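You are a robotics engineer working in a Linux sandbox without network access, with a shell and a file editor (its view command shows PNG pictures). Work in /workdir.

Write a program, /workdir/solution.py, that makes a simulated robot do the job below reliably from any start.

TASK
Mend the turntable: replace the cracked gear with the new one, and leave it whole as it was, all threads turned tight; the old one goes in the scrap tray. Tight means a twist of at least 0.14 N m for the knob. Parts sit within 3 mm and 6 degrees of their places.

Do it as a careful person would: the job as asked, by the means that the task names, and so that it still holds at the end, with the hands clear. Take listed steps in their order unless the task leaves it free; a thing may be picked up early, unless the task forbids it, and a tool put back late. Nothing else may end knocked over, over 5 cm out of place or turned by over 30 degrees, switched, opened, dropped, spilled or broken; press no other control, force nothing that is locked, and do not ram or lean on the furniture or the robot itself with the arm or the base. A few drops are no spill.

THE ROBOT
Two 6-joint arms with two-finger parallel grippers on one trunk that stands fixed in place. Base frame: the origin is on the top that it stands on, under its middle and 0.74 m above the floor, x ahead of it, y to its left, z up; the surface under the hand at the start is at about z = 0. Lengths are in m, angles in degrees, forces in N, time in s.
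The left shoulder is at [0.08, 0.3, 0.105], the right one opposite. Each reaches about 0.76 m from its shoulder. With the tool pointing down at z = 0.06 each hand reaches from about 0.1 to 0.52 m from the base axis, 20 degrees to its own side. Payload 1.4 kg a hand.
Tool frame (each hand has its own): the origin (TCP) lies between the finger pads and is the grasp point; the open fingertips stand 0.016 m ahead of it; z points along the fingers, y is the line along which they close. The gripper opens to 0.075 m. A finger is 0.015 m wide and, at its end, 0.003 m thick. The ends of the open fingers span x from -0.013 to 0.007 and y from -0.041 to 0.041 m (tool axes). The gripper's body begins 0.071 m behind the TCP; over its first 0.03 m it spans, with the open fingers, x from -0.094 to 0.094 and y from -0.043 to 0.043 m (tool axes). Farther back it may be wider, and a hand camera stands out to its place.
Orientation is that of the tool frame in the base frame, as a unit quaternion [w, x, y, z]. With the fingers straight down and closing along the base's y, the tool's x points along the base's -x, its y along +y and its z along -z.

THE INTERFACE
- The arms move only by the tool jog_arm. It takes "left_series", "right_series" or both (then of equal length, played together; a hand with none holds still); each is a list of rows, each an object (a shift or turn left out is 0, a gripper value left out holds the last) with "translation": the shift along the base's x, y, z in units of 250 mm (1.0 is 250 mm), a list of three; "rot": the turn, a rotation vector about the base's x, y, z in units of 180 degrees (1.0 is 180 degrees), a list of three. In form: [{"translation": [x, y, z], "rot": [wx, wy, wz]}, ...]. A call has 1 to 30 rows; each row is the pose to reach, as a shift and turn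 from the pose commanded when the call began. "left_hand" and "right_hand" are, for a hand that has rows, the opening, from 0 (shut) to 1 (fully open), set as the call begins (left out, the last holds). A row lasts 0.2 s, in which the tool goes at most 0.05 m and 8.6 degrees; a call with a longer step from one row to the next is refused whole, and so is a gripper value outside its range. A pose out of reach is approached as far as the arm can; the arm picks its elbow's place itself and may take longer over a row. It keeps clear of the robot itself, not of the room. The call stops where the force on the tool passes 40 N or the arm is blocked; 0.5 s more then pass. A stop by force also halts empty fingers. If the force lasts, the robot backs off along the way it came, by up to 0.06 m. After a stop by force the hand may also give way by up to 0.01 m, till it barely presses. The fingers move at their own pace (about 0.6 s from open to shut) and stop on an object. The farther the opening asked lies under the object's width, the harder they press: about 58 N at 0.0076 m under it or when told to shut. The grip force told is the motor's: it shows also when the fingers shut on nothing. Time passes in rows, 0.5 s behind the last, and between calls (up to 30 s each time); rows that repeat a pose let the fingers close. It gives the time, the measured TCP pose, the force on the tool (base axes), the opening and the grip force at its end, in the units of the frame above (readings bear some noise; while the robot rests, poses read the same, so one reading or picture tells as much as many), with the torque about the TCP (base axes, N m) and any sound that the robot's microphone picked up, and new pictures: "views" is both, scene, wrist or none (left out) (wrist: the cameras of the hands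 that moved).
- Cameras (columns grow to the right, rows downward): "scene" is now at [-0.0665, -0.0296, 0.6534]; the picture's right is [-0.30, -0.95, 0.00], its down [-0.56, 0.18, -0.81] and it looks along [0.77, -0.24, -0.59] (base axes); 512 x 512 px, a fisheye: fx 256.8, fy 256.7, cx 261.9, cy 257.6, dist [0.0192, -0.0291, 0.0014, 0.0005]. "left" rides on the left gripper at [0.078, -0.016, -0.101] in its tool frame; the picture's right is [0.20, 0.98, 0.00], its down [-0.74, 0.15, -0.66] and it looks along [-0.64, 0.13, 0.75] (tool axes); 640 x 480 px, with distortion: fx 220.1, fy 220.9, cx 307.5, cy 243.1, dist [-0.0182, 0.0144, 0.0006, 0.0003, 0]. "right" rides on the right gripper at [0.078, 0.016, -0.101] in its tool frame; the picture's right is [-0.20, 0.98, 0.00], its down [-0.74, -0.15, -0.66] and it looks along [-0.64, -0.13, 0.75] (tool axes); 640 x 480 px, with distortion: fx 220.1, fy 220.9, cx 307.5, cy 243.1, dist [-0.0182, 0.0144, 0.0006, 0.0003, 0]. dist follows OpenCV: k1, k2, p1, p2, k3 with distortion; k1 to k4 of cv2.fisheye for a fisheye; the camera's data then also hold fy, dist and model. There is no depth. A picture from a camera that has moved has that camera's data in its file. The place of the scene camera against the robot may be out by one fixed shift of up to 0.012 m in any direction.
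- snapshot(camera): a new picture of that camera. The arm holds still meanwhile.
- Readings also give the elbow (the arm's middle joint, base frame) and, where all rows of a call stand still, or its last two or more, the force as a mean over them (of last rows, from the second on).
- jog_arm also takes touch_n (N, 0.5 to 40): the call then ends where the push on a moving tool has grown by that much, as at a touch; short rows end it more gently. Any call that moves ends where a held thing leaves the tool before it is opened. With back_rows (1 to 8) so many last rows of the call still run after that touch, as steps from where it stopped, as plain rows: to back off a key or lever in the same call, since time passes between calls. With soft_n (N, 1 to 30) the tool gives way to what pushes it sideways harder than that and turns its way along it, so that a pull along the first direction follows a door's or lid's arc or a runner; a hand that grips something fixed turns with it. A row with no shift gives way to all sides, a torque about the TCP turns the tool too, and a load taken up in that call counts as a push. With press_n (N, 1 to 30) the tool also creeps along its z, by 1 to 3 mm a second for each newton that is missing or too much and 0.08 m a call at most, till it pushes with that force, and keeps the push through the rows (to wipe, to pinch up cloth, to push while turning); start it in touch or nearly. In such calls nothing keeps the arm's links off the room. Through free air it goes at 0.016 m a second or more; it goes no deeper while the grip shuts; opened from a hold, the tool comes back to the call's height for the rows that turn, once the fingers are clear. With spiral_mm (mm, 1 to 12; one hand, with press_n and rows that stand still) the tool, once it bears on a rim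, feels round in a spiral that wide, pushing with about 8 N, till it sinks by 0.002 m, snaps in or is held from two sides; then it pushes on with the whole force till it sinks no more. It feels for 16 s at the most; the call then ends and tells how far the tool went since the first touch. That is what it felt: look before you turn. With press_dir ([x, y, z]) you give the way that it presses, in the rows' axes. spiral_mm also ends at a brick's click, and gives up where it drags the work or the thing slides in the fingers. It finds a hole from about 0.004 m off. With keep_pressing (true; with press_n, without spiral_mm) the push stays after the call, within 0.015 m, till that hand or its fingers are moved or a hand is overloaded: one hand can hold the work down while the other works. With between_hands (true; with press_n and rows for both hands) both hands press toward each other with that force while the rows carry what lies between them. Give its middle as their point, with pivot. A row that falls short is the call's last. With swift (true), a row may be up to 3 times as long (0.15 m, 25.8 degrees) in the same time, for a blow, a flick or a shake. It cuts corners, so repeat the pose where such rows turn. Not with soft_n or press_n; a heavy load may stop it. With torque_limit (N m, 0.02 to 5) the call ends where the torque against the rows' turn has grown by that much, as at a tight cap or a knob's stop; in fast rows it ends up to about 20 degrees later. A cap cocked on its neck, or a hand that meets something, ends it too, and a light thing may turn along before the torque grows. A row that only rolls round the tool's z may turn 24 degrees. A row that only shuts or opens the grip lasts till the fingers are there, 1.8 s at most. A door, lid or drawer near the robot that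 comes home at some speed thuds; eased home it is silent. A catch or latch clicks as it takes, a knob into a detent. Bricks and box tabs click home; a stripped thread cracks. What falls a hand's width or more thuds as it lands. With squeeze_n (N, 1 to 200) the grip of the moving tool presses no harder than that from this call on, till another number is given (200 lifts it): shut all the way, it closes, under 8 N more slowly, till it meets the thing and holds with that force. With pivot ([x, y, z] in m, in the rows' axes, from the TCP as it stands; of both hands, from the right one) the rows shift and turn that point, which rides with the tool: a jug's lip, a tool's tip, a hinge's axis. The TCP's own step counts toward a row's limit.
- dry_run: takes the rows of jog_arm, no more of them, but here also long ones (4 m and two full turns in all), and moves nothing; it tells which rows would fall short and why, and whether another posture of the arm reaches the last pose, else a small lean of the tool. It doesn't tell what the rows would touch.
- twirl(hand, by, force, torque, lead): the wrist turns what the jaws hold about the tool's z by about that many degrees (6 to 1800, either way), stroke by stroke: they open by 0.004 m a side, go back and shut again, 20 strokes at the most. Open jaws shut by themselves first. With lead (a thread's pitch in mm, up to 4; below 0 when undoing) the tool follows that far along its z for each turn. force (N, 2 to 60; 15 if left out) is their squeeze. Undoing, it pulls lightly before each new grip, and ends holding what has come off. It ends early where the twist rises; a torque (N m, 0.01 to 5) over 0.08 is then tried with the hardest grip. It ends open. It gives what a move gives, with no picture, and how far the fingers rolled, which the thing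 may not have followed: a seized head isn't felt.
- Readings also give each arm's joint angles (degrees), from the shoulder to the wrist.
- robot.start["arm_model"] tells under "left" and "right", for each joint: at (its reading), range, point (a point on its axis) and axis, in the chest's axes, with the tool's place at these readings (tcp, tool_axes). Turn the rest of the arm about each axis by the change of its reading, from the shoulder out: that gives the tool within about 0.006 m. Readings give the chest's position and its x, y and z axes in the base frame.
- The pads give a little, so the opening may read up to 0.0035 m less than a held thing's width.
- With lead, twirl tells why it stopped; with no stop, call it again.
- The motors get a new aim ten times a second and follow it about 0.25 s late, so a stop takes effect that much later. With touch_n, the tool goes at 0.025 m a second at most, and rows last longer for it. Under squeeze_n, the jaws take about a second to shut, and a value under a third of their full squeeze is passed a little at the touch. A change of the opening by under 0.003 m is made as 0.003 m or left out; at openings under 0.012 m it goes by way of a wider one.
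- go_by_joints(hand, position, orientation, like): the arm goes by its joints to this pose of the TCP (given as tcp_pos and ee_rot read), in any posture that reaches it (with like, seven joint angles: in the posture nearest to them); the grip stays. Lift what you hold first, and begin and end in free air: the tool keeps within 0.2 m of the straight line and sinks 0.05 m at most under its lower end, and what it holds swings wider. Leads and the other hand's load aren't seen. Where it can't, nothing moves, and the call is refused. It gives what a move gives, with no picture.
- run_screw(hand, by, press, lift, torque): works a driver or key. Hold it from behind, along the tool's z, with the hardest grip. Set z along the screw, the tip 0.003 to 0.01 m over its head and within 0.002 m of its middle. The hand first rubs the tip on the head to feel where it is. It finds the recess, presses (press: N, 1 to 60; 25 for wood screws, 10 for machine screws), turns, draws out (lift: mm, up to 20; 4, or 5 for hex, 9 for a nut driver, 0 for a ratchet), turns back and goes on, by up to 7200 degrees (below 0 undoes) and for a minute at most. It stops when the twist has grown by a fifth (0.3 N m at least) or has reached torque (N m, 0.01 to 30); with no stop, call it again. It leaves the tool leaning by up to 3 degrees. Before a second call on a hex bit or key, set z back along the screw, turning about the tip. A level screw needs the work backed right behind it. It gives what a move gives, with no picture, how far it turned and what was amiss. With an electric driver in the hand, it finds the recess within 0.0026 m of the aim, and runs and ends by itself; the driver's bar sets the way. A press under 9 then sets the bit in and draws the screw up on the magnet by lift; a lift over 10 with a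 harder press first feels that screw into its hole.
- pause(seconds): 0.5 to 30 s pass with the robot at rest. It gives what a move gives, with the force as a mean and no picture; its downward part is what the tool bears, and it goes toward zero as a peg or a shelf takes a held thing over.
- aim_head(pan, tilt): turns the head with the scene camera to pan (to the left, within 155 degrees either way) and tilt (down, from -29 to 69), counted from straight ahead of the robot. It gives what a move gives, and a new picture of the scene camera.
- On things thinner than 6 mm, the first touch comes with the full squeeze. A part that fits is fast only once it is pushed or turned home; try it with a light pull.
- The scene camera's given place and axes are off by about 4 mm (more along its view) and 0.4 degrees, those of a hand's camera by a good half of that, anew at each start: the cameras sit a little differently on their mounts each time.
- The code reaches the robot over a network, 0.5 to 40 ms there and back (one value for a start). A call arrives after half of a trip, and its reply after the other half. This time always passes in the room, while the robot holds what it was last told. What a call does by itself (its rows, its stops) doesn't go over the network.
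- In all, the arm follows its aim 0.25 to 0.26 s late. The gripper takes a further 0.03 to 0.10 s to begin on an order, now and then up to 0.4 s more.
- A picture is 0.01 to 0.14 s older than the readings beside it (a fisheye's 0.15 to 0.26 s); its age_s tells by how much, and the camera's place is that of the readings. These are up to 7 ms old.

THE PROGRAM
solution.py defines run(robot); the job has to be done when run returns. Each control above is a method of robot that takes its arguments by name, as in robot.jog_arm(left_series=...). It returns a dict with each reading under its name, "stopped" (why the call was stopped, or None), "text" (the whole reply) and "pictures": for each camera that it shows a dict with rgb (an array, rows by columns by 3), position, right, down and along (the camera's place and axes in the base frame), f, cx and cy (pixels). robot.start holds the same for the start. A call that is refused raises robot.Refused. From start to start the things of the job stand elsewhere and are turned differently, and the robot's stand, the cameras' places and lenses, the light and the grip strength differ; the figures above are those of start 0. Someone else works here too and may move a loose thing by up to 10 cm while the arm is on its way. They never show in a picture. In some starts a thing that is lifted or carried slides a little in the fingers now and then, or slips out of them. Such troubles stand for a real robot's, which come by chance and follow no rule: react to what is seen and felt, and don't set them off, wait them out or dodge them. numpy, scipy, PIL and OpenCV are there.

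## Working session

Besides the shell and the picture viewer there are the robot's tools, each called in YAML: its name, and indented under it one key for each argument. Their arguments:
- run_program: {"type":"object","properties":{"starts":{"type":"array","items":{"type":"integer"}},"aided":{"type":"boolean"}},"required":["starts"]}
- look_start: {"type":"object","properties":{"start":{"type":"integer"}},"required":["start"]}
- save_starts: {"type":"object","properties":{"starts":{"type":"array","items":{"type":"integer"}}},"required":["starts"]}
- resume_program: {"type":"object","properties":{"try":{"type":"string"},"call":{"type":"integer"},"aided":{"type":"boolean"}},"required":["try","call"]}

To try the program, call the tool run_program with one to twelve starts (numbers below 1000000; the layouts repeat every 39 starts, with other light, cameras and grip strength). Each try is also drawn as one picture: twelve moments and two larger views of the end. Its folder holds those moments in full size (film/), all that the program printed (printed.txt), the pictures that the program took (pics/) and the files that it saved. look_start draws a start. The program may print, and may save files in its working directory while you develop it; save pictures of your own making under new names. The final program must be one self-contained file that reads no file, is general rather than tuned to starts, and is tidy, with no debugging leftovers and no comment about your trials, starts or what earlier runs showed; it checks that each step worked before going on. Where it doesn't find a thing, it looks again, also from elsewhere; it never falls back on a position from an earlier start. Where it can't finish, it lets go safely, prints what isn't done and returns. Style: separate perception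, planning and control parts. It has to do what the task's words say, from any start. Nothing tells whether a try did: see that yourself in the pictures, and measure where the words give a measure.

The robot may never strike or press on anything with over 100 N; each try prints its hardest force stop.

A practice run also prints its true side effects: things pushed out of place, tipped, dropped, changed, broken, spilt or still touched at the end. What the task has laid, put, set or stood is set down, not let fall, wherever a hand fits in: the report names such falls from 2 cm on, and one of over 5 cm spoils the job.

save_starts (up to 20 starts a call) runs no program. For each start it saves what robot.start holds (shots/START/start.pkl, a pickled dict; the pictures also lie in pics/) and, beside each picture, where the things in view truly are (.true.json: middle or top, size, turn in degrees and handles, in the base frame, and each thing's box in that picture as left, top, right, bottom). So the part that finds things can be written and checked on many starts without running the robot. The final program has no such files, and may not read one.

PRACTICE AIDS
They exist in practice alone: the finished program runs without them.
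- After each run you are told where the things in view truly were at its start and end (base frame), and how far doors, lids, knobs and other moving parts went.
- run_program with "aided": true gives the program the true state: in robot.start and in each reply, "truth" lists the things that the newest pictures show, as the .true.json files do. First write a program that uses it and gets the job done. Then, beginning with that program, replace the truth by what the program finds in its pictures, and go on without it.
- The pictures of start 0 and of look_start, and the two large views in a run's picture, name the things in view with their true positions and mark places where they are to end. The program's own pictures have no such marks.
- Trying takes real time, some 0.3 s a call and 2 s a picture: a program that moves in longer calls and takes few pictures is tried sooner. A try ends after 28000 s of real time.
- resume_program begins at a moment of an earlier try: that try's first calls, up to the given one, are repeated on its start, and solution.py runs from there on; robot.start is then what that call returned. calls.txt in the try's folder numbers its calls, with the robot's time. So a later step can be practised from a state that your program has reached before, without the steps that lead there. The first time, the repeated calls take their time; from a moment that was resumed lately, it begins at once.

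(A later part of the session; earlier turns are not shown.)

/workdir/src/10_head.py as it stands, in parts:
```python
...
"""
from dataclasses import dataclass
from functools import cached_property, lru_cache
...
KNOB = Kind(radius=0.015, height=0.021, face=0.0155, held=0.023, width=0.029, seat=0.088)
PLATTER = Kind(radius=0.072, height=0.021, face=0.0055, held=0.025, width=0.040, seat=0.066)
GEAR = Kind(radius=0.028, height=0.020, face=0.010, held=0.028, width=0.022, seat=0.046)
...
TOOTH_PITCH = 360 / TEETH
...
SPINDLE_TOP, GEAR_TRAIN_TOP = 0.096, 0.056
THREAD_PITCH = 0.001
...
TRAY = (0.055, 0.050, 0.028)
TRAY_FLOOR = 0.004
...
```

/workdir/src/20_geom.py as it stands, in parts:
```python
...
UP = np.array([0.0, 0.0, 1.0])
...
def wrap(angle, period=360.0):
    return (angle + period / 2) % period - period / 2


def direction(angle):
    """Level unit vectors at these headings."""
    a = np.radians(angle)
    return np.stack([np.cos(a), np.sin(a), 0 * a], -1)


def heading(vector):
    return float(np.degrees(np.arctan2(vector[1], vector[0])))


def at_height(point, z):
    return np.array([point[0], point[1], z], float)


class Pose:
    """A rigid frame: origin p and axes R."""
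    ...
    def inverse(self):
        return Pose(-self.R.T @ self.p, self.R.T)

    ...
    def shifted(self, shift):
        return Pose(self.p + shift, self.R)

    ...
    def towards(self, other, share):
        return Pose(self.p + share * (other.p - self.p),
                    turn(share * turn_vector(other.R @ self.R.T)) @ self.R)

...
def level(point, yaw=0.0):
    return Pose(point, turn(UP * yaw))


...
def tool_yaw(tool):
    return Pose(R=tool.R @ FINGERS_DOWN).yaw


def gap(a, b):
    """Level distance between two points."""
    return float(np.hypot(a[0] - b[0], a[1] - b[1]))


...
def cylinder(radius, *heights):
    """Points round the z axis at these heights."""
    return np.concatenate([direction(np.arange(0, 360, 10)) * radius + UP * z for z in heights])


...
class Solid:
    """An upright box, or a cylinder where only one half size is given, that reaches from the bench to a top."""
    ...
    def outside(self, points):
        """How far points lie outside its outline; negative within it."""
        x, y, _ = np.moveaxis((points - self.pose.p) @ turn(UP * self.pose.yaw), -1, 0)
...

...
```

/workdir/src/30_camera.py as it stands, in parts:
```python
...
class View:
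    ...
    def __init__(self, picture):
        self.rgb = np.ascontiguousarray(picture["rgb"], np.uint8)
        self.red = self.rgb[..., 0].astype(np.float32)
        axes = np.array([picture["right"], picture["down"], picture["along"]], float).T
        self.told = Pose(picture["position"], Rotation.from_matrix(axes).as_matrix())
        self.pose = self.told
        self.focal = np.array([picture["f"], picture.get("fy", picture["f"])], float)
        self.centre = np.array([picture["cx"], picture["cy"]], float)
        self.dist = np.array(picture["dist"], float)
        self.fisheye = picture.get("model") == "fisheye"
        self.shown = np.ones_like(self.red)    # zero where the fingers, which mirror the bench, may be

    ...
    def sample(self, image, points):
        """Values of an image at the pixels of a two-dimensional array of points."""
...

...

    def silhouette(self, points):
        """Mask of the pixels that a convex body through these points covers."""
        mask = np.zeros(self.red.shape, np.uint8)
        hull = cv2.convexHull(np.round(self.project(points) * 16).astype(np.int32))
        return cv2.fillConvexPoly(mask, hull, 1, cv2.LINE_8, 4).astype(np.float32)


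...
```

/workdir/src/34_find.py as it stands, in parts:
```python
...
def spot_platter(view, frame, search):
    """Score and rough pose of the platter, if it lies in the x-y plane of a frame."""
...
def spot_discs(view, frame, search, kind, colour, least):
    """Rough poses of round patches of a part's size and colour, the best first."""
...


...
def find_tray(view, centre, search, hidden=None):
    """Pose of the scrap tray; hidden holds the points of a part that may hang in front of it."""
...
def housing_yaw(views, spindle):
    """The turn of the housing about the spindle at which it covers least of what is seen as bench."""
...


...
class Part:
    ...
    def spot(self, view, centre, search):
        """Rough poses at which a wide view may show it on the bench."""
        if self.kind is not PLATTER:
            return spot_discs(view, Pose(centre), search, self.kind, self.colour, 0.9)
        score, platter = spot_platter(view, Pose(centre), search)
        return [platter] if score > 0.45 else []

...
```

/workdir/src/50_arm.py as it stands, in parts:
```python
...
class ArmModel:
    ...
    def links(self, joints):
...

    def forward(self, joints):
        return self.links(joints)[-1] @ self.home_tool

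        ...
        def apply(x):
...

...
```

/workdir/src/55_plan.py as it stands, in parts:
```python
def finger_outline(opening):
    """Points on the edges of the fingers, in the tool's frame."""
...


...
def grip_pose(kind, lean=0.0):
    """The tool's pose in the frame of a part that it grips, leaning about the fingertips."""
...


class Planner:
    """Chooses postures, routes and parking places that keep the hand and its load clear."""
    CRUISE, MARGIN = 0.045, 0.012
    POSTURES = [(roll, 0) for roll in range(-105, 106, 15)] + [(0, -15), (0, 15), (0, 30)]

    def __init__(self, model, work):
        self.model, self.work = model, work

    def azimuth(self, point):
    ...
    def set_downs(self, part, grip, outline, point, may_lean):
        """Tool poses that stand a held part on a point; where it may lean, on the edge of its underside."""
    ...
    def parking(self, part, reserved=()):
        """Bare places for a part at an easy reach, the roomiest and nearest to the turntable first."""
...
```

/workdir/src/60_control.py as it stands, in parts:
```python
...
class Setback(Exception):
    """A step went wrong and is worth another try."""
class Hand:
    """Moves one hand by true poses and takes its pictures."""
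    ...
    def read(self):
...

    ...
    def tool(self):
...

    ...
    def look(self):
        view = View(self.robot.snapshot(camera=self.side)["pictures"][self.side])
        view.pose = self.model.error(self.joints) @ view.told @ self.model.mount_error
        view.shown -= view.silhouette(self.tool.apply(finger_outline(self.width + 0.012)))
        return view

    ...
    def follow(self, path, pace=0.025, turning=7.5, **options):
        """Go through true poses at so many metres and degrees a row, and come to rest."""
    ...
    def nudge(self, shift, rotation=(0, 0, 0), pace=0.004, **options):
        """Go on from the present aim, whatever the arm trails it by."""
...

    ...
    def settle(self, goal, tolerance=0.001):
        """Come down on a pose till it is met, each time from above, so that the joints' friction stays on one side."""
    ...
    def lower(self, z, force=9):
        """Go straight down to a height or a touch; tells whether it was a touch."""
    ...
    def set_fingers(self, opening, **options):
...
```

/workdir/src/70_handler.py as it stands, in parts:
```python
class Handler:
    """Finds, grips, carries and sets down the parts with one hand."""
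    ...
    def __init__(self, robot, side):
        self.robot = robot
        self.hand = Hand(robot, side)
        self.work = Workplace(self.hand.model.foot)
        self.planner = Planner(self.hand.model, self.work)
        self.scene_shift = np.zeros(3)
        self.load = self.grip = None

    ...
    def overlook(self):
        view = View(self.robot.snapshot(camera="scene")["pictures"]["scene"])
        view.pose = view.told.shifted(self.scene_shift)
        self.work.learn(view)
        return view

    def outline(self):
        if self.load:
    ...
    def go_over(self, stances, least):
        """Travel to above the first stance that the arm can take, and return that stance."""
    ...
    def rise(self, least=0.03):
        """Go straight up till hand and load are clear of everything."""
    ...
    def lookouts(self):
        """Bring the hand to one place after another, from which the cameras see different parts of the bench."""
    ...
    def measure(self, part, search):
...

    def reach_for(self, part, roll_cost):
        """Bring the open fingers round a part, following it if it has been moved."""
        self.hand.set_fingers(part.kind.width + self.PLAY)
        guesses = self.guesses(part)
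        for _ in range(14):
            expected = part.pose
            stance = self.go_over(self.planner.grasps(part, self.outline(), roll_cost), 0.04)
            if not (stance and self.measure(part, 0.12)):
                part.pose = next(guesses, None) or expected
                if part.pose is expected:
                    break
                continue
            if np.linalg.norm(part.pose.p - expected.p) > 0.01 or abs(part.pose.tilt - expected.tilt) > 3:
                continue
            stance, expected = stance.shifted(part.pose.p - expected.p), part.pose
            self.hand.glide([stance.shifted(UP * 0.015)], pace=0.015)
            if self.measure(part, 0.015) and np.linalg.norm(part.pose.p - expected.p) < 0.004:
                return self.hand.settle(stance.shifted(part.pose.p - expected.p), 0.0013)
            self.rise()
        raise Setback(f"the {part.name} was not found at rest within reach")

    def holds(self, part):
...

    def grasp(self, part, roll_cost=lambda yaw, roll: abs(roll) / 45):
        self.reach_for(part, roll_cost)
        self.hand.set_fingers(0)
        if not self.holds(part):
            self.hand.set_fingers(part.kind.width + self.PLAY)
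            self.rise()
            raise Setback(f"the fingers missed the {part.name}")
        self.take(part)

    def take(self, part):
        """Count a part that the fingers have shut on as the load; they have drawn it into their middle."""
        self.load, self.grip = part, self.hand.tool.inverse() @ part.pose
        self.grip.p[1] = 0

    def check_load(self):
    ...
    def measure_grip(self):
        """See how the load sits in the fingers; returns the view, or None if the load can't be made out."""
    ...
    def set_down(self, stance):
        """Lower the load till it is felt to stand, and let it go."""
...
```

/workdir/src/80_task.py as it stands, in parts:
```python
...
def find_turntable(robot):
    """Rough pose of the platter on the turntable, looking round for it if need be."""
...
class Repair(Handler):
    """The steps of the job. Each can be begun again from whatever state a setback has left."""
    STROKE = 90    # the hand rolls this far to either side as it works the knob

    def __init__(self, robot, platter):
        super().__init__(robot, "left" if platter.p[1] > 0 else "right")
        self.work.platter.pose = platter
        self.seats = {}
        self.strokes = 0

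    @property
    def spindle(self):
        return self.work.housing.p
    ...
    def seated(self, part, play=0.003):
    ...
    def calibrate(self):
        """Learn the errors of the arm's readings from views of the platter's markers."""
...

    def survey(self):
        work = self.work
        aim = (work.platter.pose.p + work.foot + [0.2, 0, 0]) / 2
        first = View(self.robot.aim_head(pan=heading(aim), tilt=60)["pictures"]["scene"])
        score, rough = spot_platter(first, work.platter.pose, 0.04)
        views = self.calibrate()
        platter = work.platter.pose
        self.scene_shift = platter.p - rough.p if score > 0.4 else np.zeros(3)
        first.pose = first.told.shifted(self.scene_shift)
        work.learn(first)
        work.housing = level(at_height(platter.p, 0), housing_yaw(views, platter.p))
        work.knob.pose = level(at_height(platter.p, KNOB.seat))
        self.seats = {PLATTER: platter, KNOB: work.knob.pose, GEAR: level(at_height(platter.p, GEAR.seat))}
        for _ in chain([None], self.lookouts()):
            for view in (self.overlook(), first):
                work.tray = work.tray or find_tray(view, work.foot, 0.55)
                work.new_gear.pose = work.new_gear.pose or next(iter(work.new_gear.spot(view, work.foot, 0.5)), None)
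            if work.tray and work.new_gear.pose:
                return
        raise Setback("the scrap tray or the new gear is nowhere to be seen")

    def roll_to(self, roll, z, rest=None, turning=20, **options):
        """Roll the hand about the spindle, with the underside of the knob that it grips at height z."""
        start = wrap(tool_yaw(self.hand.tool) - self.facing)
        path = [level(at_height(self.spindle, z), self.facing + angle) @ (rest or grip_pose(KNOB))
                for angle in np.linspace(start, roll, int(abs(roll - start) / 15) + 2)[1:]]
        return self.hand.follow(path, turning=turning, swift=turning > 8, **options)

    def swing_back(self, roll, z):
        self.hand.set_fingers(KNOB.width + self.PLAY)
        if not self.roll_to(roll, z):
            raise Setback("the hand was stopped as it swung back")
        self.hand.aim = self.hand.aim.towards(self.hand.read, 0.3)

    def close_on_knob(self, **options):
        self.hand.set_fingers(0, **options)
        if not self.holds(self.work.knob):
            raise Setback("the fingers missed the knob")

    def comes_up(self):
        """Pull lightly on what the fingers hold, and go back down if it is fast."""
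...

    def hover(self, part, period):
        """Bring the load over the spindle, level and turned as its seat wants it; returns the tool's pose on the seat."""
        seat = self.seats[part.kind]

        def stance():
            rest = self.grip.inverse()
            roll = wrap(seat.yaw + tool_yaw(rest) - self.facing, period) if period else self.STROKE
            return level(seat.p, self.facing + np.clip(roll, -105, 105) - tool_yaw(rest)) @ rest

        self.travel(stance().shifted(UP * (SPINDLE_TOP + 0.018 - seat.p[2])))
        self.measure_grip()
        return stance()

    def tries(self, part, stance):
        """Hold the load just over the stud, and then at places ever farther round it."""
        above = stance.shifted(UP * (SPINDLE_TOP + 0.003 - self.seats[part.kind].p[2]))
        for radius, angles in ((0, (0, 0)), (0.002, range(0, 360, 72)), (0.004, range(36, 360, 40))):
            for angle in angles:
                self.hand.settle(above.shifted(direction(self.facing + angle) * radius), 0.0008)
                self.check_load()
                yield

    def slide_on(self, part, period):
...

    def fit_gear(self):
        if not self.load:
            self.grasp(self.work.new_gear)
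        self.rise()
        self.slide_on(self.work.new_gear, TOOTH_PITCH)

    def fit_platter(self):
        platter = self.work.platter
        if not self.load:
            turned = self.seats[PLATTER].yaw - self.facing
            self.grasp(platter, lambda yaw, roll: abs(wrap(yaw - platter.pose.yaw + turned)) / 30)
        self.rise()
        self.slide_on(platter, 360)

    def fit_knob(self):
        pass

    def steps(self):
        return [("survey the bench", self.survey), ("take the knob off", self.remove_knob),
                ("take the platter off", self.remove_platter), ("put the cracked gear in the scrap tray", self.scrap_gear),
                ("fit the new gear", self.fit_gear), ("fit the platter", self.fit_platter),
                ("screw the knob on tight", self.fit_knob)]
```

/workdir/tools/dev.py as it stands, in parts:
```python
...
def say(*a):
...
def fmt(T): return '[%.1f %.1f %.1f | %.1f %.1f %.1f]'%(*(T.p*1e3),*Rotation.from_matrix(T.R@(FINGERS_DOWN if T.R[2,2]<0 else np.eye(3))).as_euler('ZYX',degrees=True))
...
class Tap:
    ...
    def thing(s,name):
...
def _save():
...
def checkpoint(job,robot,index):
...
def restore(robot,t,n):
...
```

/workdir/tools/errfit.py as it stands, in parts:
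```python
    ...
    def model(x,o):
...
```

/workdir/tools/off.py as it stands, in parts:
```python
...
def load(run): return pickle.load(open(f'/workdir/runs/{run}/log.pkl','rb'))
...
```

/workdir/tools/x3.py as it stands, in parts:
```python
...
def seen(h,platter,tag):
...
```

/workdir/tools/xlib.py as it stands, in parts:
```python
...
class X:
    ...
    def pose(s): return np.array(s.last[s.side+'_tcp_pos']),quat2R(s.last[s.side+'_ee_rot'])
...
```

```bash
cd /workdir; python3 - <<'E'
def sub(f,a,b):
    s=open(f).read(); assert s.count(a)==1,(f,a,s.count(a)); open(f,'w').write(s.replace(a,b))
sub('src/30_camera.py',"# zero where the fingers, which mirror the bench, may be","# zero where the robot itself may be in the way")
sub('src/30_camera.py','''    def silhouette(self, points):''','''    def hide(self, points):
        self.shown *= 1 - self.silhouette(points)

    def shows(self, point):
        return self.sample(self.shown, np.reshape(point, (1, 1, 3)))[0, 0] > 0.5

    def silhouette(self, points):''')
sub('src/40_work.py','''            return spot_discs(view, Pose(centre), search, self.kind, self.colour, 0.9)
''','''            spots = spot_discs(view, Pose(centre), search, self.kind, self.colour, 0.9)
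            return [spot for spot in spots if view.shows(spot.p)]
''')
sub('src/50_arm.py','''    def forward(self, joints):''','''    def limbs(self, joints):
        """Points round each of the arm's straight parts."""
        spine = [self.foot] + [frame.apply(point) for frame, point in zip(self.links(joints), self.points)]
        box = 0.035 * np.mgrid[-1:2:2, -1:2:2, -1:2:2].reshape(3, -1).T
        return [np.r_[a + box, b + box] for a, b in zip(spine, spine[1:])]

    def forward(self, joints):''')
sub('src/60_control.py',"view.shown -= view.silhouette(self.tool.apply(finger_outline(self.width + 0.012)))","view.hide(self.tool.apply(finger_outline(self.width + 0.012)))")
sub('src/70_handler.py','''        self.hand = Hand(robot, side)
''','''        self.hand, self.idle_hand = Hand(robot, side), Hand(robot, "left" if side == "right" else "right")
''')
sub('src/70_handler.py','''        view.pose = view.told.shifted(self.scene_shift)
''','''        view.pose = view.told.shifted(self.scene_shift)
        for hand in (self.hand, self.idle_hand):
            for limb in hand.model.limbs(hand.joints):
                view.hide(limb)
''')
sub('src/70_handler.py','''    def grasp(self, part, roll_cost=lambda yaw, roll: abs(roll) / 45):
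        self.reach_for(part, roll_cost)
        self.hand.set_fingers(0)
        if not self.holds(part):
            self.hand.set_fingers(part.kind.width + self.PLAY)
            self.rise()
            raise Setback(f"the fingers missed the {part.name}")
        self.take(part)
''','''    def close_on(self, part):
        self.hand.set_fingers(0)
        if not self.holds(part):
            raise Setback(f"the fingers missed the {part.name}")

    def pick(self, part, roll_cost=lambda yaw, roll: abs(roll) / 45):
        """Have a part in the hand, clear of everything."""
        if not self.load:
            self.reach_for(part, roll_cost)
            self.close_on(part)
            self.take(part)
        self.rise()
''')
s=open('src/70_handler.py').read()
s+='''
    def park(self, reserved=()):
        """Set the load down on a bare part of the bench."""
        part = self.load
        self.measure_grip()
        self.overlook()
        for point in self.planner.parking(part, reserved):
            stance = self.go_over(self.planner.set_downs(part, self.grip, self.outline(), point, False), 0.03)
            if stance:
                before = self.grip
                self.measure_grip()
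                self.set_down(stance @ before @ self.grip.inverse() if self.grip.angle(before) > 7 else stance)
                self.measure(part, 0.03)
                return
        raise Setback(f"there is no room to set the {part.name} down")

    def recover(self):
        """After a setback, open fingers that hold nothing and get clear."""
        with suppress(Setback):
            self.check_load()
        if not self.load:
            self.hand.set_fingers(min(max(self.hand.width + self.PLAY, 0.045), Hand.FULL_OPENING))
        self.rise(0.01)
'''
open('src/70_handler.py','w').write(s)
sub('src/10_head.py',"from dataclasses","from contextlib import suppress\nfrom dataclasses")
s=open('src/80_task.py').read()
s=s[:s.index("    def survey(self):")]+'''    def survey(self):
        work = self.work
        aim = (work.platter.pose.p + work.foot + [0.2, 0, 0]) / 2
        self.robot.aim_head(pan=heading(aim), tilt=60)
        first = self.overlook()
        score, rough = spot_platter(first, work.platter.pose, 0.04)
        views = self.calibrate()
        platter = work.platter.pose
        if score > 0.4:
            first.pose = first.pose.shifted(platter.p - rough.p)
            self.scene_shift = first.pose.p - first.told.p
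        work.housing = level(at_height(platter.p, 0), housing_yaw(views, platter.p))
        work.knob.pose = level(at_height(platter.p, KNOB.seat))
        self.seats = {PLATTER: platter, KNOB: work.knob.pose}
        for _ in chain([None], self.lookouts()):
            for view in (self.overlook(), first):
                work.tray = work.tray or find_tray(view, work.foot, 0.55)
                work.new_gear.pose = work.new_gear.pose or next(iter(work.new_gear.spot(view, work.foot, 0.5)), None)
            if work.tray and work.new_gear.pose:
                return
        raise Setback("the scrap tray or the new gear is nowhere to be seen")

    def roll_to(self, roll, knob, rest=grip_pose(KNOB), turning=20, **options):
        """Roll the hand about the knob, whose underside is to be at this point; rest is the tool's pose on it."""
        start = wrap(tool_yaw(self.hand.tool) - self.facing)
        path = [level(knob, self.facing + angle - tool_yaw(rest)) @ rest
                for angle in np.linspace(start, roll, int(abs(roll - start) / 15) + 2)[1:]]
        return self.hand.follow(path, turning=turning, swift=turning > 8, **options)

    def swing_back(self, roll, knob):
        self.hand.set_fingers(KNOB.width + self.PLAY)
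        if not self.roll_to(roll, knob):
            raise Setback("the hand was stopped as it swung back")
        self.hand.aim = self.hand.aim.towards(self.hand.read, 0.3)

    def on_thread(self, strokes):
        """Where the knob's underside is when it lies so many strokes from its seat."""
        return self.seats[KNOB].p + UP * max(strokes, 0) * THREAD_PITCH / 2

    def comes_up(self):
        """Pull lightly on what the fingers hold, and go back down if it is fast."""
        z = self.hand.tool.p[2]
        self.hand.nudge(UP * 0.005, pace=0.006)
        if self.hand.tool.p[2] - z > 0.0025:
            return True
        self.hand.nudge(-UP * 0.005, pace=0.006)
        return False

    def unscrew(self):
        knob = self.work.knob
        self.reach_for(knob, lambda yaw, roll: abs(roll + self.STROKE) / 5)
        for _ in range(30):
            self.close_on(knob)
            self.strokes_off += 1
            self.roll_to(self.STROKE, self.on_thread(self.strokes_off))
            if self.comes_up():
                knob.pose = self.hand.tool @ grip_pose(KNOB).inverse()
                return self.take(knob)
            self.swing_back(-self.STROKE, self.on_thread(self.strokes_off))
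        raise Setback("the knob doesn't come off")

    def park_knob(self):
        self.pick(self.work.knob)
        self.park([Solid(Pose(point), (PLATTER.radius,), PLATTER.height)
                   for point in self.planner.parking(self.work.platter)[:1]])

    def park_platter(self):
        self.pick(self.work.platter)
        self.park()

    def inspect_gear(self):
        """Note how the teeth of the cracked gear lie, for the new one to mesh as they do."""
        gear = self.work.old_gear
        gear.pose = level(at_height(self.spindle, GEAR.seat))
        self.reach_for(gear, lambda yaw, roll: abs(roll) / 45)
        self.seats[GEAR] = level(at_height(self.spindle, GEAR.seat), gear.pose.yaw)
        self.close_on(gear)
        self.take(gear)

    def scrap_gear(self):
        work, gear = self.work, self.work.old_gear
        self.pick(gear)
        self.measure_grip()
        work.tray = find_tray(self.overlook(), work.tray.p, 0.15) or work.tray
        for _ in range(6):
            floor = work.tray.p + UP * TRAY_FLOOR
            stance = self.go_over(self.planner.set_downs(gear, self.grip, self.outline(), floor, True), 0.03)
            hidden = gear.pose.apply(cylinder(GEAR.radius + 0.002, 0, GEAR.height))
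            tray = find_tray(self.look(), floor, 0.12, hidden) or find_tray(self.overlook(), work.foot, 0.55)
            work.tray = tray or work.tray
            if stance and tray and gap(tray.p, floor) < 0.008:
                break
        else:
            raise Setback("the scrap tray was not found at rest within reach")
        self.set_down(stance)
        self.measure(gear, 0.03)
        if Solid(work.tray, TRAY[:2], 0).outside(gear.pose.p) > -0.015 or gear.pose.p[2] > TRAY[2] / 2:
            raise Setback("the cracked gear doesn't lie in the tray")

'''+s[s.index("    def hover("):s.index("    def fit_gear(")].replace('''                self.hand.settle(above.shifted(direction(self.facing + angle) * radius), 0.0008)
                self.check_load()
                yield
''','''                offset = direction(self.facing + angle) * radius
                self.hand.settle(above.shifted(offset), 0.0008)
                self.check_load()
                yield offset
''')+'''    def fit_gear(self):
        self.pick(self.work.new_gear)
        self.slide_on(self.work.new_gear, TOOTH_PITCH)

    def fit_platter(self):
        platter = self.work.platter
        turned = self.seats[PLATTER].yaw - self.facing
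        self.pick(platter, lambda yaw, roll: abs(wrap(yaw - platter.pose.yaw + turned)) / 30)
        self.slide_on(platter, 360)

    def start_thread(self):
        """Give the knob a first stroke on the stud, and let it go only once it is felt to be fast."""
        hand, knob = self.hand, self.work.knob
        self.pick(knob)
        stance = self.hover(knob, None)
        for offset in self.tries(knob, stance):
            hand.lower(stance.p[2], 8)
            touch = at_height(self.spindle + offset, (hand.tool @ self.grip).p[2])
            self.roll_to(-self.STROKE, touch - UP * 0.0015, self.grip.inverse())
            self.check_load()
            if not self.comes_up():
                self.strokes_on = 1
                self.load, knob.pose = None, level(self.on_thread(self.strokes_off - 1))
                return
            hand.nudge(UP * 0.006)
            self.roll_to(self.STROKE, touch + UP * 0.01, self.grip.inverse())
        raise Setback("the knob doesn't take its thread")

    def twist_home(self):
        """Turn on by small steps; tells whether the twist rose to that of a tight knob."""
        for _ in range(10):
            self.hand.nudge(np.zeros(3), -UP * 2)
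            if self.hand.twist > self.TIGHT:
                return True
        return False

    def tighten(self):
        knob = self.work.knob
        if gap(self.hand.tool.p, self.spindle) > 0.004 or self.hand.tool.p[2] > SPINDLE_TOP + KNOB.held + 0.004:
            self.reach_for(knob, lambda yaw, roll: abs(roll - self.STROKE) / 5)
        for _ in range(self.strokes_off + 8):
            left = self.strokes_off - self.strokes_on
            self.swing_back(self.STROKE, self.on_thread(left))
            self.close_on(knob)
            self.strokes_on += 1
            if not self.roll_to(-self.STROKE, self.on_thread(left - 1), turning=20 if left > 4 else 8,
                                torque_limit=0.3 if left > 4 else 0.2) and self.twist_home():
                self.hand.set_fingers(KNOB.width + self.PLAY)
                knob.pose = level(self.on_thread(0))
                return self.rise(0.04)
        raise Setback("the knob doesn't get tight")

    def check(self):
        for part in (self.work.platter, self.work.knob):
            if not (self.measure(part, 0.01) and self.seated(part)):
                raise Setback(f"the {part.name} doesn't sit in its place")

    def steps(self):
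        return [("survey the bench", self.survey), ("unscrew the knob", self.unscrew),
                ("put the knob aside", self.park_knob), ("put the platter aside", self.park_platter),
                ("grip the cracked gear", self.inspect_gear), ("put the cracked gear in the scrap tray", self.scrap_gear),
                ("fit the new gear", self.fit_gear), ("fit the platter", self.fit_platter),
                ("start the knob on its thread", self.start_thread), ("turn the knob tight", self.tighten),
                ("check the turntable", self.check)]

    def attempt(self, name, step):
        """Try a step several times; tells whether it came off."""
        for _ in range(6):
            try:
                step()
                return True
            except (Setback, self.robot.Refused) as setback:
                print(f"Trouble at '{name}': {setback}.")
            with suppress(Setback, self.robot.Refused):
                self.recover()
        return False

    def withdraw(self):
        """Put down whatever is still held, and take the hand away from the work."""
        if self.load:
            self.attempt("put down what is held", lambda: self.load and self.park())
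        with suppress(Setback, self.robot.Refused):
            self.rise()
            next(self.lookouts(), None)


def run(robot):
    platter = find_turntable(robot)
    if platter is None:
        print("Nothing is done: the turntable is nowhere to be seen.")
        return
    repair = Repair(robot, platter)
    steps = repair.steps()
    while steps and repair.attempt(*steps[0]):
        del steps[0]
    repair.withdraw()
    print("Not done: " + ", ".join(name for name, _ in steps) + "." if steps else "The turntable is mended.")
'''
s=s.replace("        self.strokes = 0\n","        self.strokes_off = self.strokes_on = 0\n")
s=s.replace("as it works the knob\n","as it works the knob\n    TIGHT = 0.4    # N m: the 0.14 that is asked, the friction in the reading and a margin\n")
open('src/80_task.py','w').write(s)
E
cat > tools/x6.py <<'E'
_attempt=Repair.attempt
def _logged(self,name,step):
    robot=self.robot; w=self.work; names=[n for n,_ in self.steps()]
    def one():
        say('>> STEP',name,robot.n,'%.0fs'%self.hand.reply['time'])
        if name in names and names.index(name)>0: checkpoint(self,robot,names.index(name))
        try: step()
        except (Setback,robot.Refused) as e: say('>> SETBACK',robot.n,e); raise
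    ok=_attempt(self,name,one)
    say('>',*['%s %s'%(p.name[:5],p.pose and fmt(p.pose)) for p in (w.knob,w.platter,w.old_gear,w.new_gear)],'tray',w.tray and fmt(w.tray),'housing',w.housing and fmt(w.housing))
    return ok
Repair.attempt=_logged
_mg=Handler.measure_grip
def _mg2(self):
    r=_mg(self); t=self.robot.thing(self.load.name.replace('platter','marker platter')); say('> grip',self.load.name,r is not None,fmt(self.grip),'at',fmt(self.load.pose),t and (t['centre'],t['yaw'],t['tilt'])); return r
Handler.measure_grip=_mg2
_me=Handler.measure
def _me2(self,part,search):
    r=_me(self,part,search); t=self.robot.thing(part.name.replace('platter','marker platter')); say('> measure',part.name,r,fmt(part.pose),t and (t['centre'],t['yaw'],t['tilt'])); return r
Handler.measure=_me2
_run=run
def run(robot):
    robot=Tap(robot)
    try:
        if not robot.resumed: return _run(robot)
        job,first=restore(robot,*robot.resumed); steps=job.steps()[first:]
        while steps and job.attempt(*steps[0]): del steps[0]
        job.withdraw(); print('left',[n for n,_ in steps])
    finally: _save()
E
tools/mk.sh tools/x6.py
```

```text
Traceback (most recent call last):
  File "<stdin>", line 11, in <module>
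  File "<stdin>", line 2, in sub
AssertionError: ('src/40_work.py', '            return spot_discs(view, Pose(centre), search, self.kind, self.colour, 0.9)\n', 0)
```

run_program:
  starts: [0,1,2,3]
  aided: true

```text
start 0: the program crashed; ended at 0 s after 0 calls; force stops 0; side effects: none; picture: runs/019_start0/film.png
truly, at the start (base frame, m): new gear middle [0.26, -0.348, 0.01], turned -39.0 degrees; marker platter middle [0.277, -0.1, 0.077], turned -90.0 degrees; knob middle [0.277, -0.1, 0.098], turned -90.0 degrees; scrap tray top [0.406, -0.295, 0.004], turned -112.0 degrees; scrap tray middle [0.406, -0.295, 0.014], turned -112.0 degrees; rubber pad middle [0.367, -0.535, 0.012], turned -75.0 degrees; leaflet middle [0.517, 0.008, 0.133], turned -95.0 degrees; toothed rack middle [0.282, -0.576, 0.017], turned -85.0 degrees; pinion middle [0.217, -0.54, 0.009], turned 0.0 degrees; gripper finger middle [0.377, -0.615, 0.043], turned -100.0 degrees; servo middle [0.215, -0.62, 0.025], turned -78.0 degrees
truly, at the end (base frame, m): new gear middle [0.26, -0.348, 0.01], turned -39.0 degrees; marker platter middle [0.277, -0.1, 0.077], turned -90.0 degrees; knob middle [0.277, -0.1, 0.098], turned -90.0 degrees; scrap tray top [0.406, -0.295, 0.004], turned -112.0 degrees; scrap tray middle [0.406, -0.295, 0.014], turned -112.0 degrees; rubber pad middle [0.367, -0.535, 0.012], turned -75.0 degrees; leaflet middle [0.517, 0.008, 0.133], turned -95.0 degrees; toothed rack middle [0.282, -0.576, 0.017], turned -85.0 degrees; pinion middle [0.217, -0.54, 0.009], turned 0.0 degrees; gripper finger middle [0.377, -0.615, 0.043], turned -100.0 degrees; servo middle [0.215, -0.62, 0.025], turned -78.0 degrees
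Traceback (most recent call last):
  File "solution.py", line 1287, in <module>
    _attempt=Repair.attempt
             ^^^^^^^^^^^^^^
AttributeError: type object 'Repair' has no attribute 'attempt'

start 1: the program crashed; ended at 0 s after 0 calls; force stops 0; side effects: none; picture: runs/019_start1/film.png
truly, at the start (base frame, m): new gear middle [0.146, -0.233, 0.01], turned -109.0 degrees; marker platter middle [0.277, -0.1, 0.077], turned -90.0 degrees; knob middle [0.277, -0.1, 0.098], turned -90.0 degrees; scrap tray top [0.368, -0.288, 0.004], turned -109.0 degrees; scrap tray middle [0.368, -0.288, 0.014], turned -109.0 degrees; leaflet middle [0.566, -0.125, 0.133], turned -95.0 degrees; rubber pad middle [0.367, -0.535, 0.012], turned -75.0 degrees; toothed rack middle [0.282, -0.576, 0.017], turned -85.0 degrees; pinion middle [0.217, -0.54, 0.009], turned 0.0 degrees; gripper finger middle [0.377, -0.615, 0.043], turned -100.0 degrees; servo middle [0.215, -0.62, 0.025], turned -78.0 degrees
truly, at the end (base frame, m): new gear middle [0.146, -0.233, 0.01], turned -109.0 degrees; marker platter middle [0.277, -0.1, 0.077], turned -90.0 degrees; knob middle [0.277, -0.1, 0.098], turned -90.0 degrees; scrap tray top [0.368, -0.288, 0.004], turned -109.0 degrees; scrap tray middle [0.368, -0.288, 0.014], turned -109.0 degrees; leaflet middle [0.566, -0.125, 0.133], turned -95.0 degrees; rubber pad middle [0.367, -0.535, 0.012], turned -75.0 degrees; toothed rack middle [0.282, -0.576, 0.017], turned -85.0 degrees; pinion middle [0.217, -0.54, 0.009], turned 0.0 degrees; gripper finger middle [0.377, -0.615, 0.043], turned -100.0 degrees; servo middle [0.215, -0.62, 0.025], turned -78.0 degrees
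Traceback (most recent call last):
  File "solution.py", line 1287, in <module>
    _attempt=Repair.attempt
             ^^^^^^^^^^^^^^
AttributeError: type object 'Repair' has no attribute 'attempt'

start 2: the program crashed; ended at 0 s after 0 calls; force stops 0; side effects: none; picture: runs/019_start2/film.png
truly, at the start (base frame, m): new gear middle [0.225, -0.348, 0.01], turned 72.0 degrees; marker platter middle [0.267, -0.158, 0.077], turned -45.0 degrees; knob middle [0.267, -0.158, 0.098], turned -45.0 degrees; scrap tray top [0.422, -0.306, 0.004], turned -62.0 degrees; scrap tray middle [0.422, -0.306, 0.014], turned -62.0 degrees; leaflet middle [0.485, -0.057, 0.133], turned -47.0 degrees; pinion middle [0.535, -0.511, 0.009], turned 45.0 degrees; rubber pad middle [0.638, -0.402, 0.012], turned -30.0 degrees; toothed rack middle [0.606, -0.491, 0.017], turned -40.0 degrees; servo middle [0.591, -0.569, 0.025], turned -33.0 degrees; gripper finger middle [0.701, -0.451, 0.043], turned -55.0 degrees
truly, at the end (base frame, m): new gear middle [0.225, -0.348, 0.01], turned 72.0 degrees; marker platter middle [0.267, -0.158, 0.077], turned -45.0 degrees; knob middle [0.267, -0.158, 0.098], turned -45.0 degrees; scrap tray top [0.422, -0.306, 0.004], turned -62.0 degrees; scrap tray middle [0.422, -0.306, 0.014], turned -62.0 degrees; leaflet middle [0.485, -0.057, 0.133], turned -47.0 degrees; pinion middle [0.535, -0.511, 0.009], turned 45.0 degrees; rubber pad middle [0.638, -0.402, 0.012], turned -30.0 degrees; toothed rack middle [0.606, -0.491, 0.017], turned -40.0 degrees; servo middle [0.591, -0.569, 0.025], turned -33.0 degrees; gripper finger middle [0.701, -0.451, 0.043], turned -55.0 degrees
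Traceback (most recent call last):
  File "solution.py", line 1287, in <module>
    _attempt=Repair.attempt
             ^^^^^^^^^^^^^^
AttributeError: type object 'Repair' has no attribute 'attempt'

start 3: the program crashed; ended at 0 s after 0 calls; force stops 0; side effects: none; picture: runs/019_start3/film.png
truly, at the start (base frame, m): new gear middle [0.258, -0.307, 0.01], turned -74.0 degrees; marker platter middle [0.277, -0.1, 0.077], turned -90.0 degrees; knob middle [0.277, -0.1, 0.098], turned -90.0 degrees; scrap tray top [0.371, -0.312, 0.004], turned -87.0 degrees; scrap tray middle [0.371, -0.312, 0.014], turned -87.0 degrees; leaflet middle [0.567, -0.188, 0.133], turned -83.0 degrees; rubber pad middle [0.367, -0.535, 0.012], turned -75.0 degrees; toothed rack middle [0.282, -0.576, 0.017], turned -85.0 degrees; pinion middle [0.217, -0.54, 0.009], turned 0.0 degrees; gripper finger middle [0.377, -0.615, 0.043], turned -100.0 degrees; servo middle [0.215, -0.62, 0.025], turned -78.0 degrees
truly, at the end (base frame, m): new gear middle [0.258, -0.307, 0.01], turned -74.0 degrees; marker platter middle [0.277, -0.1, 0.077], turned -90.0 degrees; knob middle [0.277, -0.1, 0.098], turned -90.0 degrees; scrap tray top [0.371, -0.312, 0.004], turned -87.0 degrees; scrap tray middle [0.371, -0.312, 0.014], turned -87.0 degrees; leaflet middle [0.567, -0.188, 0.133], turned -83.0 degrees; rubber pad middle [0.367, -0.535, 0.012], turned -75.0 degrees; toothed rack middle [0.282, -0.576, 0.017], turned -85.0 degrees; pinion middle [0.217, -0.54, 0.009], turned 0.0 degrees; gripper finger middle [0.377, -0.615, 0.043], turned -100.0 degrees; servo middle [0.215, -0.62, 0.025], turned -78.0 degrees
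Traceback (most recent call last):
  File "solution.py", line 1287, in <module>
    _attempt=Repair.attempt
             ^^^^^^^^^^^^^^
AttributeError: type object 'Repair' has no attribute 'attempt'
```

```bash
cd /workdir; cat > tools/ed.py <<'E'
def sub(f,a,b):
    f='/workdir/src/'+f; s=open(f).read(); assert s.count(a)==1,(f,a,s.count(a)); open(f,'w').write(s.replace(a,b))
def between(f,a,b,new):
    f='/workdir/src/'+f; s=open(f).read(); assert s.count(a)==1,(f,a,s.count(a)); i=s.index(a); j=s.index(b,i) if b else len(s); open(f,'w').write(s[:i]+new+s[j:])
def add(f,new):
    open('/workdir/src/'+f,'a').write(new)
E
cat > tools/mk.sh <<'E'
#!/bin/bash
cd /workdir
if [ $# -gt 0 ]; then cat src/*.py tools/dev.py "$@" > solution.py; else cat src/*.py > solution.py; fi
mkdir -p /tmp/chk && cd /tmp/chk && python3 -c "import runpy; runpy.run_path('/workdir/solution.py')['run']; print('built')"
E
git init -q . 2>/dev/null; printf 'runs\nshots\npics\nview\n__pycache__\nstart0\n' > .gitignore
python3 - <<'E'
exec(open('/workdir/tools/ed.py').read())
sub('40_work.py','''            return spot_discs(view, Pose(centre), search, self.kind, self.colour, 0.9)
''' if False else "return spot_discs(view, Pose(centre), search, self.kind, self.colour, 0.9)" ,"X") if False else None
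E
grep -n "spot_discs(view, Pose(centre)" src/*.py; grep -n "def hide" src/*.py; grep -n "class Part" src/*.py
```

```text
src/34_find.py:143:            return spot_discs(view, Pose(centre), search, self.kind, self.colour, 0.9)
src/30_camera.py:58:    def hide(self, points):
src/34_find.py:128:class Part:
```

```bash
cd /workdir; python3 - <<'E'
exec(open('/workdir/tools/ed.py').read())
sub('34_find.py','''            return spot_discs(view, Pose(centre), search, self.kind, self.colour, 0.9)
''','''            spots = spot_discs(view, Pose(centre), search, self.kind, self.colour, 0.9)
            return [spot for spot in spots if view.shows(spot.p)]
''')
sub('50_arm.py','''    def forward(self, joints):''','''    def limbs(self, joints):
        """Points round each of the arm's straight parts."""
        spine = [self.foot] + [frame.apply(point) for frame, point in zip(self.links(joints), self.points)]
        box = 0.03 * np.mgrid[-1:2:2, -1:2:2, -1:2:2].reshape(3, -1).T
        return [np.r_[a + box, b + box] for a, b in zip(spine, spine[1:])]

    def forward(self, joints):''')
sub('60_control.py',"view.shown -= view.silhouette(self.tool.apply(finger_outline(self.width + 0.012)))","view.hide(self.tool.apply(finger_outline(self.width + 0.012)))")
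sub('70_handler.py','''        self.hand = Hand(robot, side)
''','''        self.hand, self.idle_hand = Hand(robot, side), Hand(robot, "left" if side == "right" else "right")
''')
sub('70_handler.py','''        view.pose = view.told.shifted(self.scene_shift)
''','''        view.pose = view.told.shifted(self.scene_shift)
        for hand in (self.hand, self.idle_hand):
            for limb in hand.model.limbs(hand.joints):
                view.hide(limb)
''')
between('70_handler.py',"    def grasp(","    def take(",'''    def close_on(self, part):
        self.hand.set_fingers(0)
        if not self.holds(part):
            raise Setback(f"the fingers missed the {part.name}")

    def pick(self, part, roll_cost=least_roll):
        """Have a part in the hand, clear of everything."""
        if not self.load:
            self.reach_for(part, roll_cost)
            self.close_on(part)
            self.take(part)
        self.rise()

''')
sub('70_handler.py',"def reach_for(self, part, roll_cost):","def reach_for(self, part, roll_cost=least_roll):")
sub('55_plan.py',"class Planner:",'''def least_roll(yaw, roll):
    """The usual cost of a grasp with this heading, which rolls the hand so far from its middle."""
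    return abs(roll) / 45


class Planner:''')
add('70_handler.py','''
    def park(self, reserved=()):
        """Set the load down on a bare part of the bench."""
        part = self.load
        self.measure_grip()
        self.overlook()
        for point in self.planner.parking(part, reserved):
            stance = self.go_over(self.planner.set_downs(part, self.grip, self.outline(), point, False), 0.03)
            if stance:
                before = self.grip
                self.measure_grip()
                self.set_down(stance @ before @ self.grip.inverse() if self.grip.angle(before) > 7 else stance)
                self.measure(part, 0.03)
                return
        raise Setback(f"there is no room to set the {part.name} down")

    def recover(self):
        """After a setback, open fingers that hold nothing and get clear."""
        with suppress(Setback):
            self.check_load()
        if not self.load:
            self.hand.set_fingers(min(max(self.hand.width + self.PLAY, 0.045), Hand.FULL_OPENING))
        self.rise(0.01)
''')
sub('10_head.py',"from dataclasses","from contextlib import suppress\nfrom dataclasses")
sub('80_task.py',"        self.strokes = 0\n","        self.strokes_off = self.strokes_on = 0\n")
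sub('80_task.py',"as it works the knob\n","as it works the knob\n    TIGHT = 0.4    # N m: the 0.14 that is asked, the friction in the reading and a margin\n")
between('80_task.py',"    def survey(self):","    def hover(",'''    def survey(self):
        work = self.work
        aim = (work.platter.pose.p + work.foot + [0.2, 0, 0]) / 2
        self.robot.aim_head(pan=heading(aim), tilt=60)
        first = self.overlook()
        score, rough = spot_platter(first, work.platter.pose, 0.04)
        views = self.calibrate()
        platter = work.platter.pose
        if score > 0.4:
            first.pose = first.pose.shifted(platter.p - rough.p)
            self.scene_shift = first.pose.p - first.told.p
        work.housing = level(at_height(platter.p, 0), housing_yaw(views, platter.p))
        work.knob.pose = level(at_height(platter.p, KNOB.seat))
        self.seats = {PLATTER: platter, KNOB: work.knob.pose}
        for _ in chain([None], self.lookouts()):
            for view in (self.overlook(), first):
                work.tray = work.tray or find_tray(view, work.foot, 0.55)
                work.new_gear.pose = work.new_gear.pose or next(iter(work.new_gear.spot(view, work.foot, 0.5)), None)
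            if work.tray and work.new_gear.pose:
                return
        raise Setback("the scrap tray or the new gear is nowhere to be seen")

    def roll_to(self, roll, knob, rest=grip_pose(KNOB), turning=20, **options):
        """Roll the hand about the knob, whose underside is to be at this point; rest is the tool's pose on it."""
        start = wrap(tool_yaw(self.hand.tool) - self.facing)
        path = [level(knob, self.facing + angle - tool_yaw(rest)) @ rest
                for angle in np.linspace(start, roll, int(abs(roll - start) / 15) + 2)[1:]]
        return self.hand.follow(path, turning=turning, swift=turning > 8, **options)

    def swing_back(self, roll, knob):
        self.hand.set_fingers(KNOB.width + self.PLAY)
        if not self.roll_to(roll, knob):
            raise Setback("the hand was stopped as it swung back")
        self.hand.aim = self.hand.aim.towards(self.hand.read, 0.3)

    def on_thread(self, strokes):
        """Where the knob's underside is when it lies so many strokes from its seat."""
        return self.seats[KNOB].p + UP * max(strokes, 0) * THREAD_PITCH / 2

    def comes_up(self):
        """Pull lightly on what the fingers hold, and go back down if it is fast."""
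        z = self.hand.tool.p[2]
        self.hand.nudge(UP * 0.005, pace=0.006)
        if self.hand.tool.p[2] - z > 0.0025:
            return True
        self.hand.nudge(-UP * 0.005, pace=0.006)
        return False

    def unscrew(self):
        knob = self.work.knob
        self.reach_for(knob, lambda yaw, roll: abs(roll + self.STROKE) / 5)
        for _ in range(30):
            self.close_on(knob)
            self.strokes_off += 1
            self.roll_to(self.STROKE, self.on_thread(self.strokes_off))
            if self.comes_up():
                knob.pose = self.hand.tool @ grip_pose(KNOB).inverse()
                return self.take(knob)
            self.swing_back(-self.STROKE, self.on_thread(self.strokes_off))
        raise Setback("the knob doesn't come off")

    def park_knob(self):
        self.pick(self.work.knob)
        self.park([Solid(Pose(point), (PLATTER.radius,), PLATTER.height)
                   for point in self.planner.parking(self.work.platter)[:1]])

    def park_platter(self):
        self.pick(self.work.platter)
        self.park()

    def grip_old_gear(self):
        """Grip the cracked gear, noting how its teeth lie for the new one to mesh as they do."""
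        gear = self.work.old_gear
        gear.pose = level(at_height(self.spindle, GEAR.seat))
        self.reach_for(gear)
        self.seats[GEAR] = level(at_height(self.spindle, GEAR.seat), gear.pose.yaw)
        self.close_on(gear)
        self.take(gear)

    def scrap_gear(self):
        work, gear = self.work, self.work.old_gear
        self.pick(gear)
        self.measure_grip()
        work.tray = find_tray(self.overlook(), work.tray.p, 0.15) or work.tray
        for _ in range(6):
            floor = work.tray.p + UP * TRAY_FLOOR
            stance = self.go_over(self.planner.set_downs(gear, self.grip, self.outline(), floor, True), 0.03)
            hidden = gear.pose.apply(cylinder(GEAR.radius + 0.002, 0, GEAR.height))
            tray = find_tray(self.look(), floor, 0.12, hidden) or find_tray(self.overlook(), work.foot, 0.55)
            work.tray = tray or work.tray
            if stance and tray and gap(tray.p, floor) < 0.008:
                break
        else:
            raise Setback("the scrap tray was not found at rest within reach")
        self.set_down(stance)
        self.measure(gear, 0.03)
        if Solid(work.tray, TRAY[:2], 0).outside(gear.pose.p) > -0.015 or gear.pose.p[2] > TRAY[2] / 2:
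            raise Setback("the cracked gear doesn't lie in the tray")

''')
sub('80_task.py','''                self.hand.settle(above.shifted(direction(self.facing + angle) * radius), 0.0008)
                self.check_load()
                yield
''','''                offset = direction(self.facing + angle) * radius
                self.hand.settle(above.shifted(offset), 0.0008)
                self.check_load()
                yield offset
''')
between('80_task.py',"    def fit_gear(",None,'''    def fit_gear(self):
        self.pick(self.work.new_gear)
        self.slide_on(self.work.new_gear, TOOTH_PITCH)

    def fit_platter(self):
        platter = self.work.platter
        turned = self.seats[PLATTER].yaw - self.facing
        self.pick(platter, lambda yaw, roll: abs(wrap(yaw - platter.pose.yaw + turned)) / 30)
        self.slide_on(platter, 360)

    def start_thread(self):
        """Give the knob a first stroke on the stud, and let it go only once it is felt to be fast."""
        hand, knob = self.hand, self.work.knob
        self.pick(knob)
        stance = self.hover(knob, None)
        for offset in self.tries(knob, stance):
            hand.lower(stance.p[2], 8)
            touch = at_height(self.spindle + offset, (hand.tool @ self.grip).p[2])
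            self.roll_to(-self.STROKE, touch - UP * 0.0015, self.grip.inverse())
            self.check_load()
            if not self.comes_up():
                self.strokes_on = 1
                self.load, knob.pose = None, level(self.on_thread(self.strokes_off - 1))
                return
            hand.nudge(UP * 0.006)
            self.roll_to(self.STROKE, touch + UP * 0.01, self.grip.inverse())
        raise Setback("the knob doesn't take its thread")

    def twist_home(self):
        """Turn on by small steps; tells whether the twist rose to that of a tight knob."""
        for _ in range(10):
            self.hand.nudge(np.zeros(3), -UP * 2)
            if self.hand.twist > self.TIGHT:
                return True
        return False

    def tighten(self):
        knob = self.work.knob
        if gap(self.hand.tool.p, self.spindle) > 0.004 or self.hand.tool.p[2] > SPINDLE_TOP + KNOB.held + 0.004:
            self.reach_for(knob, lambda yaw, roll: abs(roll - self.STROKE) / 5)
        for _ in range(self.strokes_off + 8):
            left = self.strokes_off - self.strokes_on
            self.swing_back(self.STROKE, self.on_thread(left))
            self.close_on(knob)
            self.strokes_on += 1
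            if not self.roll_to(-self.STROKE, self.on_thread(left - 1), turning=20 if left > 4 else 8,
                                torque_limit=0.3 if left > 4 else 0.2) and self.twist_home():
                self.hand.set_fingers(KNOB.width + self.PLAY)
                knob.pose = level(self.on_thread(0))
                return self.rise(0.04)
        raise Setback("the knob doesn't get tight")

    def check(self):
        for part in (self.work.platter, self.work.knob):
            if not (self.measure(part, 0.01) and self.seated(part)):
                raise Setback(f"the {part.name} doesn't sit in its place")

    def steps(self):
        return [("survey the bench", self.survey), ("unscrew the knob", self.unscrew),
                ("put the knob aside", self.park_knob), ("put the platter aside", self.park_platter),
                ("grip the cracked gear", self.grip_old_gear), ("put the cracked gear in the scrap tray", self.scrap_gear),
                ("fit the new gear", self.fit_gear), ("fit the platter", self.fit_platter),
                ("start the knob on its thread", self.start_thread), ("turn the knob tight", self.tighten),
                ("check the turntable", self.check)]

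    def attempt(self, name, step):
        """Try a step several times; tells whether it came off."""
        for _ in range(6):
            try:
                step()
                return True
            except (Setback, self.robot.Refused) as setback:
                print(f"Trouble at '{name}': {setback}.")
            with suppress(Setback, self.robot.Refused):
                self.recover()
        return False

    def withdraw(self):
        """Put down whatever is still held, and take the hand away from the work."""
        if self.load:
            self.attempt("put down what is held", lambda: self.load and self.park())
        with suppress(Setback, self.robot.Refused):
            self.rise()
            next(self.lookouts(), None)


def run(robot):
    platter = find_turntable(robot)
    if platter is None:
        print("Nothing is done: the turntable is nowhere to be seen.")
        return
    repair = Repair(robot, platter)
    steps = repair.steps()
    while steps and repair.attempt(*steps[0]):
        del steps[0]
    repair.withdraw()
    print("Not done: " + ", ".join(name for name, _ in steps) + "." if steps else "The turntable is mended.")
''')
E
tools/mk.sh tools/x6.py; python3 -m pyflakes solution.py 2>&1 | head; git add -A >/dev/null; git -c user.name=a -c user.email=a@b commit -qm "whole pipeline"
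```

```text
built
python3.13: No module named pyflakesbash: git: command not found
bash: git: command not found
```

```bash
cd /workdir; rm -f .gitignore; mkdir -p bak; cp -r src bak/src1
cat > tools/lint.py <<'E'
import ast,builtins,sys,glob
src=''.join(open(f).read() for f in sorted(glob.glob('/workdir/src/*.py'))); t=ast.parse(src)
defs=set(dir(builtins)); attrs=set(); loads=set(); used=set(); top={}
for n in ast.walk(t):
    if isinstance(n,(ast.FunctionDef,ast.ClassDef)): defs.add(n.name); top[n.name]=n.lineno
    elif isinstance(n,ast.arg): defs.add(n.arg)
    elif isinstance(n,ast.Name): (loads if isinstance(n.ctx,ast.Load) else defs).add(n.id)
    elif isinstance(n,ast.alias): defs.add((n.asname or n.name).split('.')[0]); top[n.asname or n.name]=0
    elif isinstance(n,ast.ExceptHandler) and n.name: defs.add(n.name)
    elif isinstance(n,ast.Attribute):
        if isinstance(n.ctx,ast.Store): defs.add(n.attr)
        else:
            used.add(n.attr)
            if isinstance(n.value,ast.Name) and n.value.id in('self','hand','work','part','view') or isinstance(n.value,ast.Attribute) and n.value.attr in('hand','work','planner','model'): attrs.add(n.attr)
print('undefined',loads-defs,attrs-defs)
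print('unused',[n for n in top if n not in loads|used and not n.startswith('__') and n!='run'],[n for n in defs-set(dir(builtins)) if n.isupper() and n not in loads|used])
print('long',[i+1 for i,l in enumerate(src.split('\n')) if len(l)>120],'lines',src.count('\n'))
E
python3 tools/lint.py
cat > tools/rep.sh <<'E'
#!/bin/bash
# short report of runs
for d in "$@"; do echo "== $d: $(tail -1 /workdir/runs/$d/printed.txt | cut -c1-200)"; grep -E 'SETBACK' /workdir/runs/$d/dev.txt | cut -c1-200 | head -12; grep -oE '(sound|heard)[^;]*' /workdir/runs/$d/dev.txt | sort | uniq -c; done
E
chmod +x tools/rep.sh
```

```text
undefined set() set()
unused ['mount'] []
long [704, 909, 924, 1200, 1300] lines 1336
```

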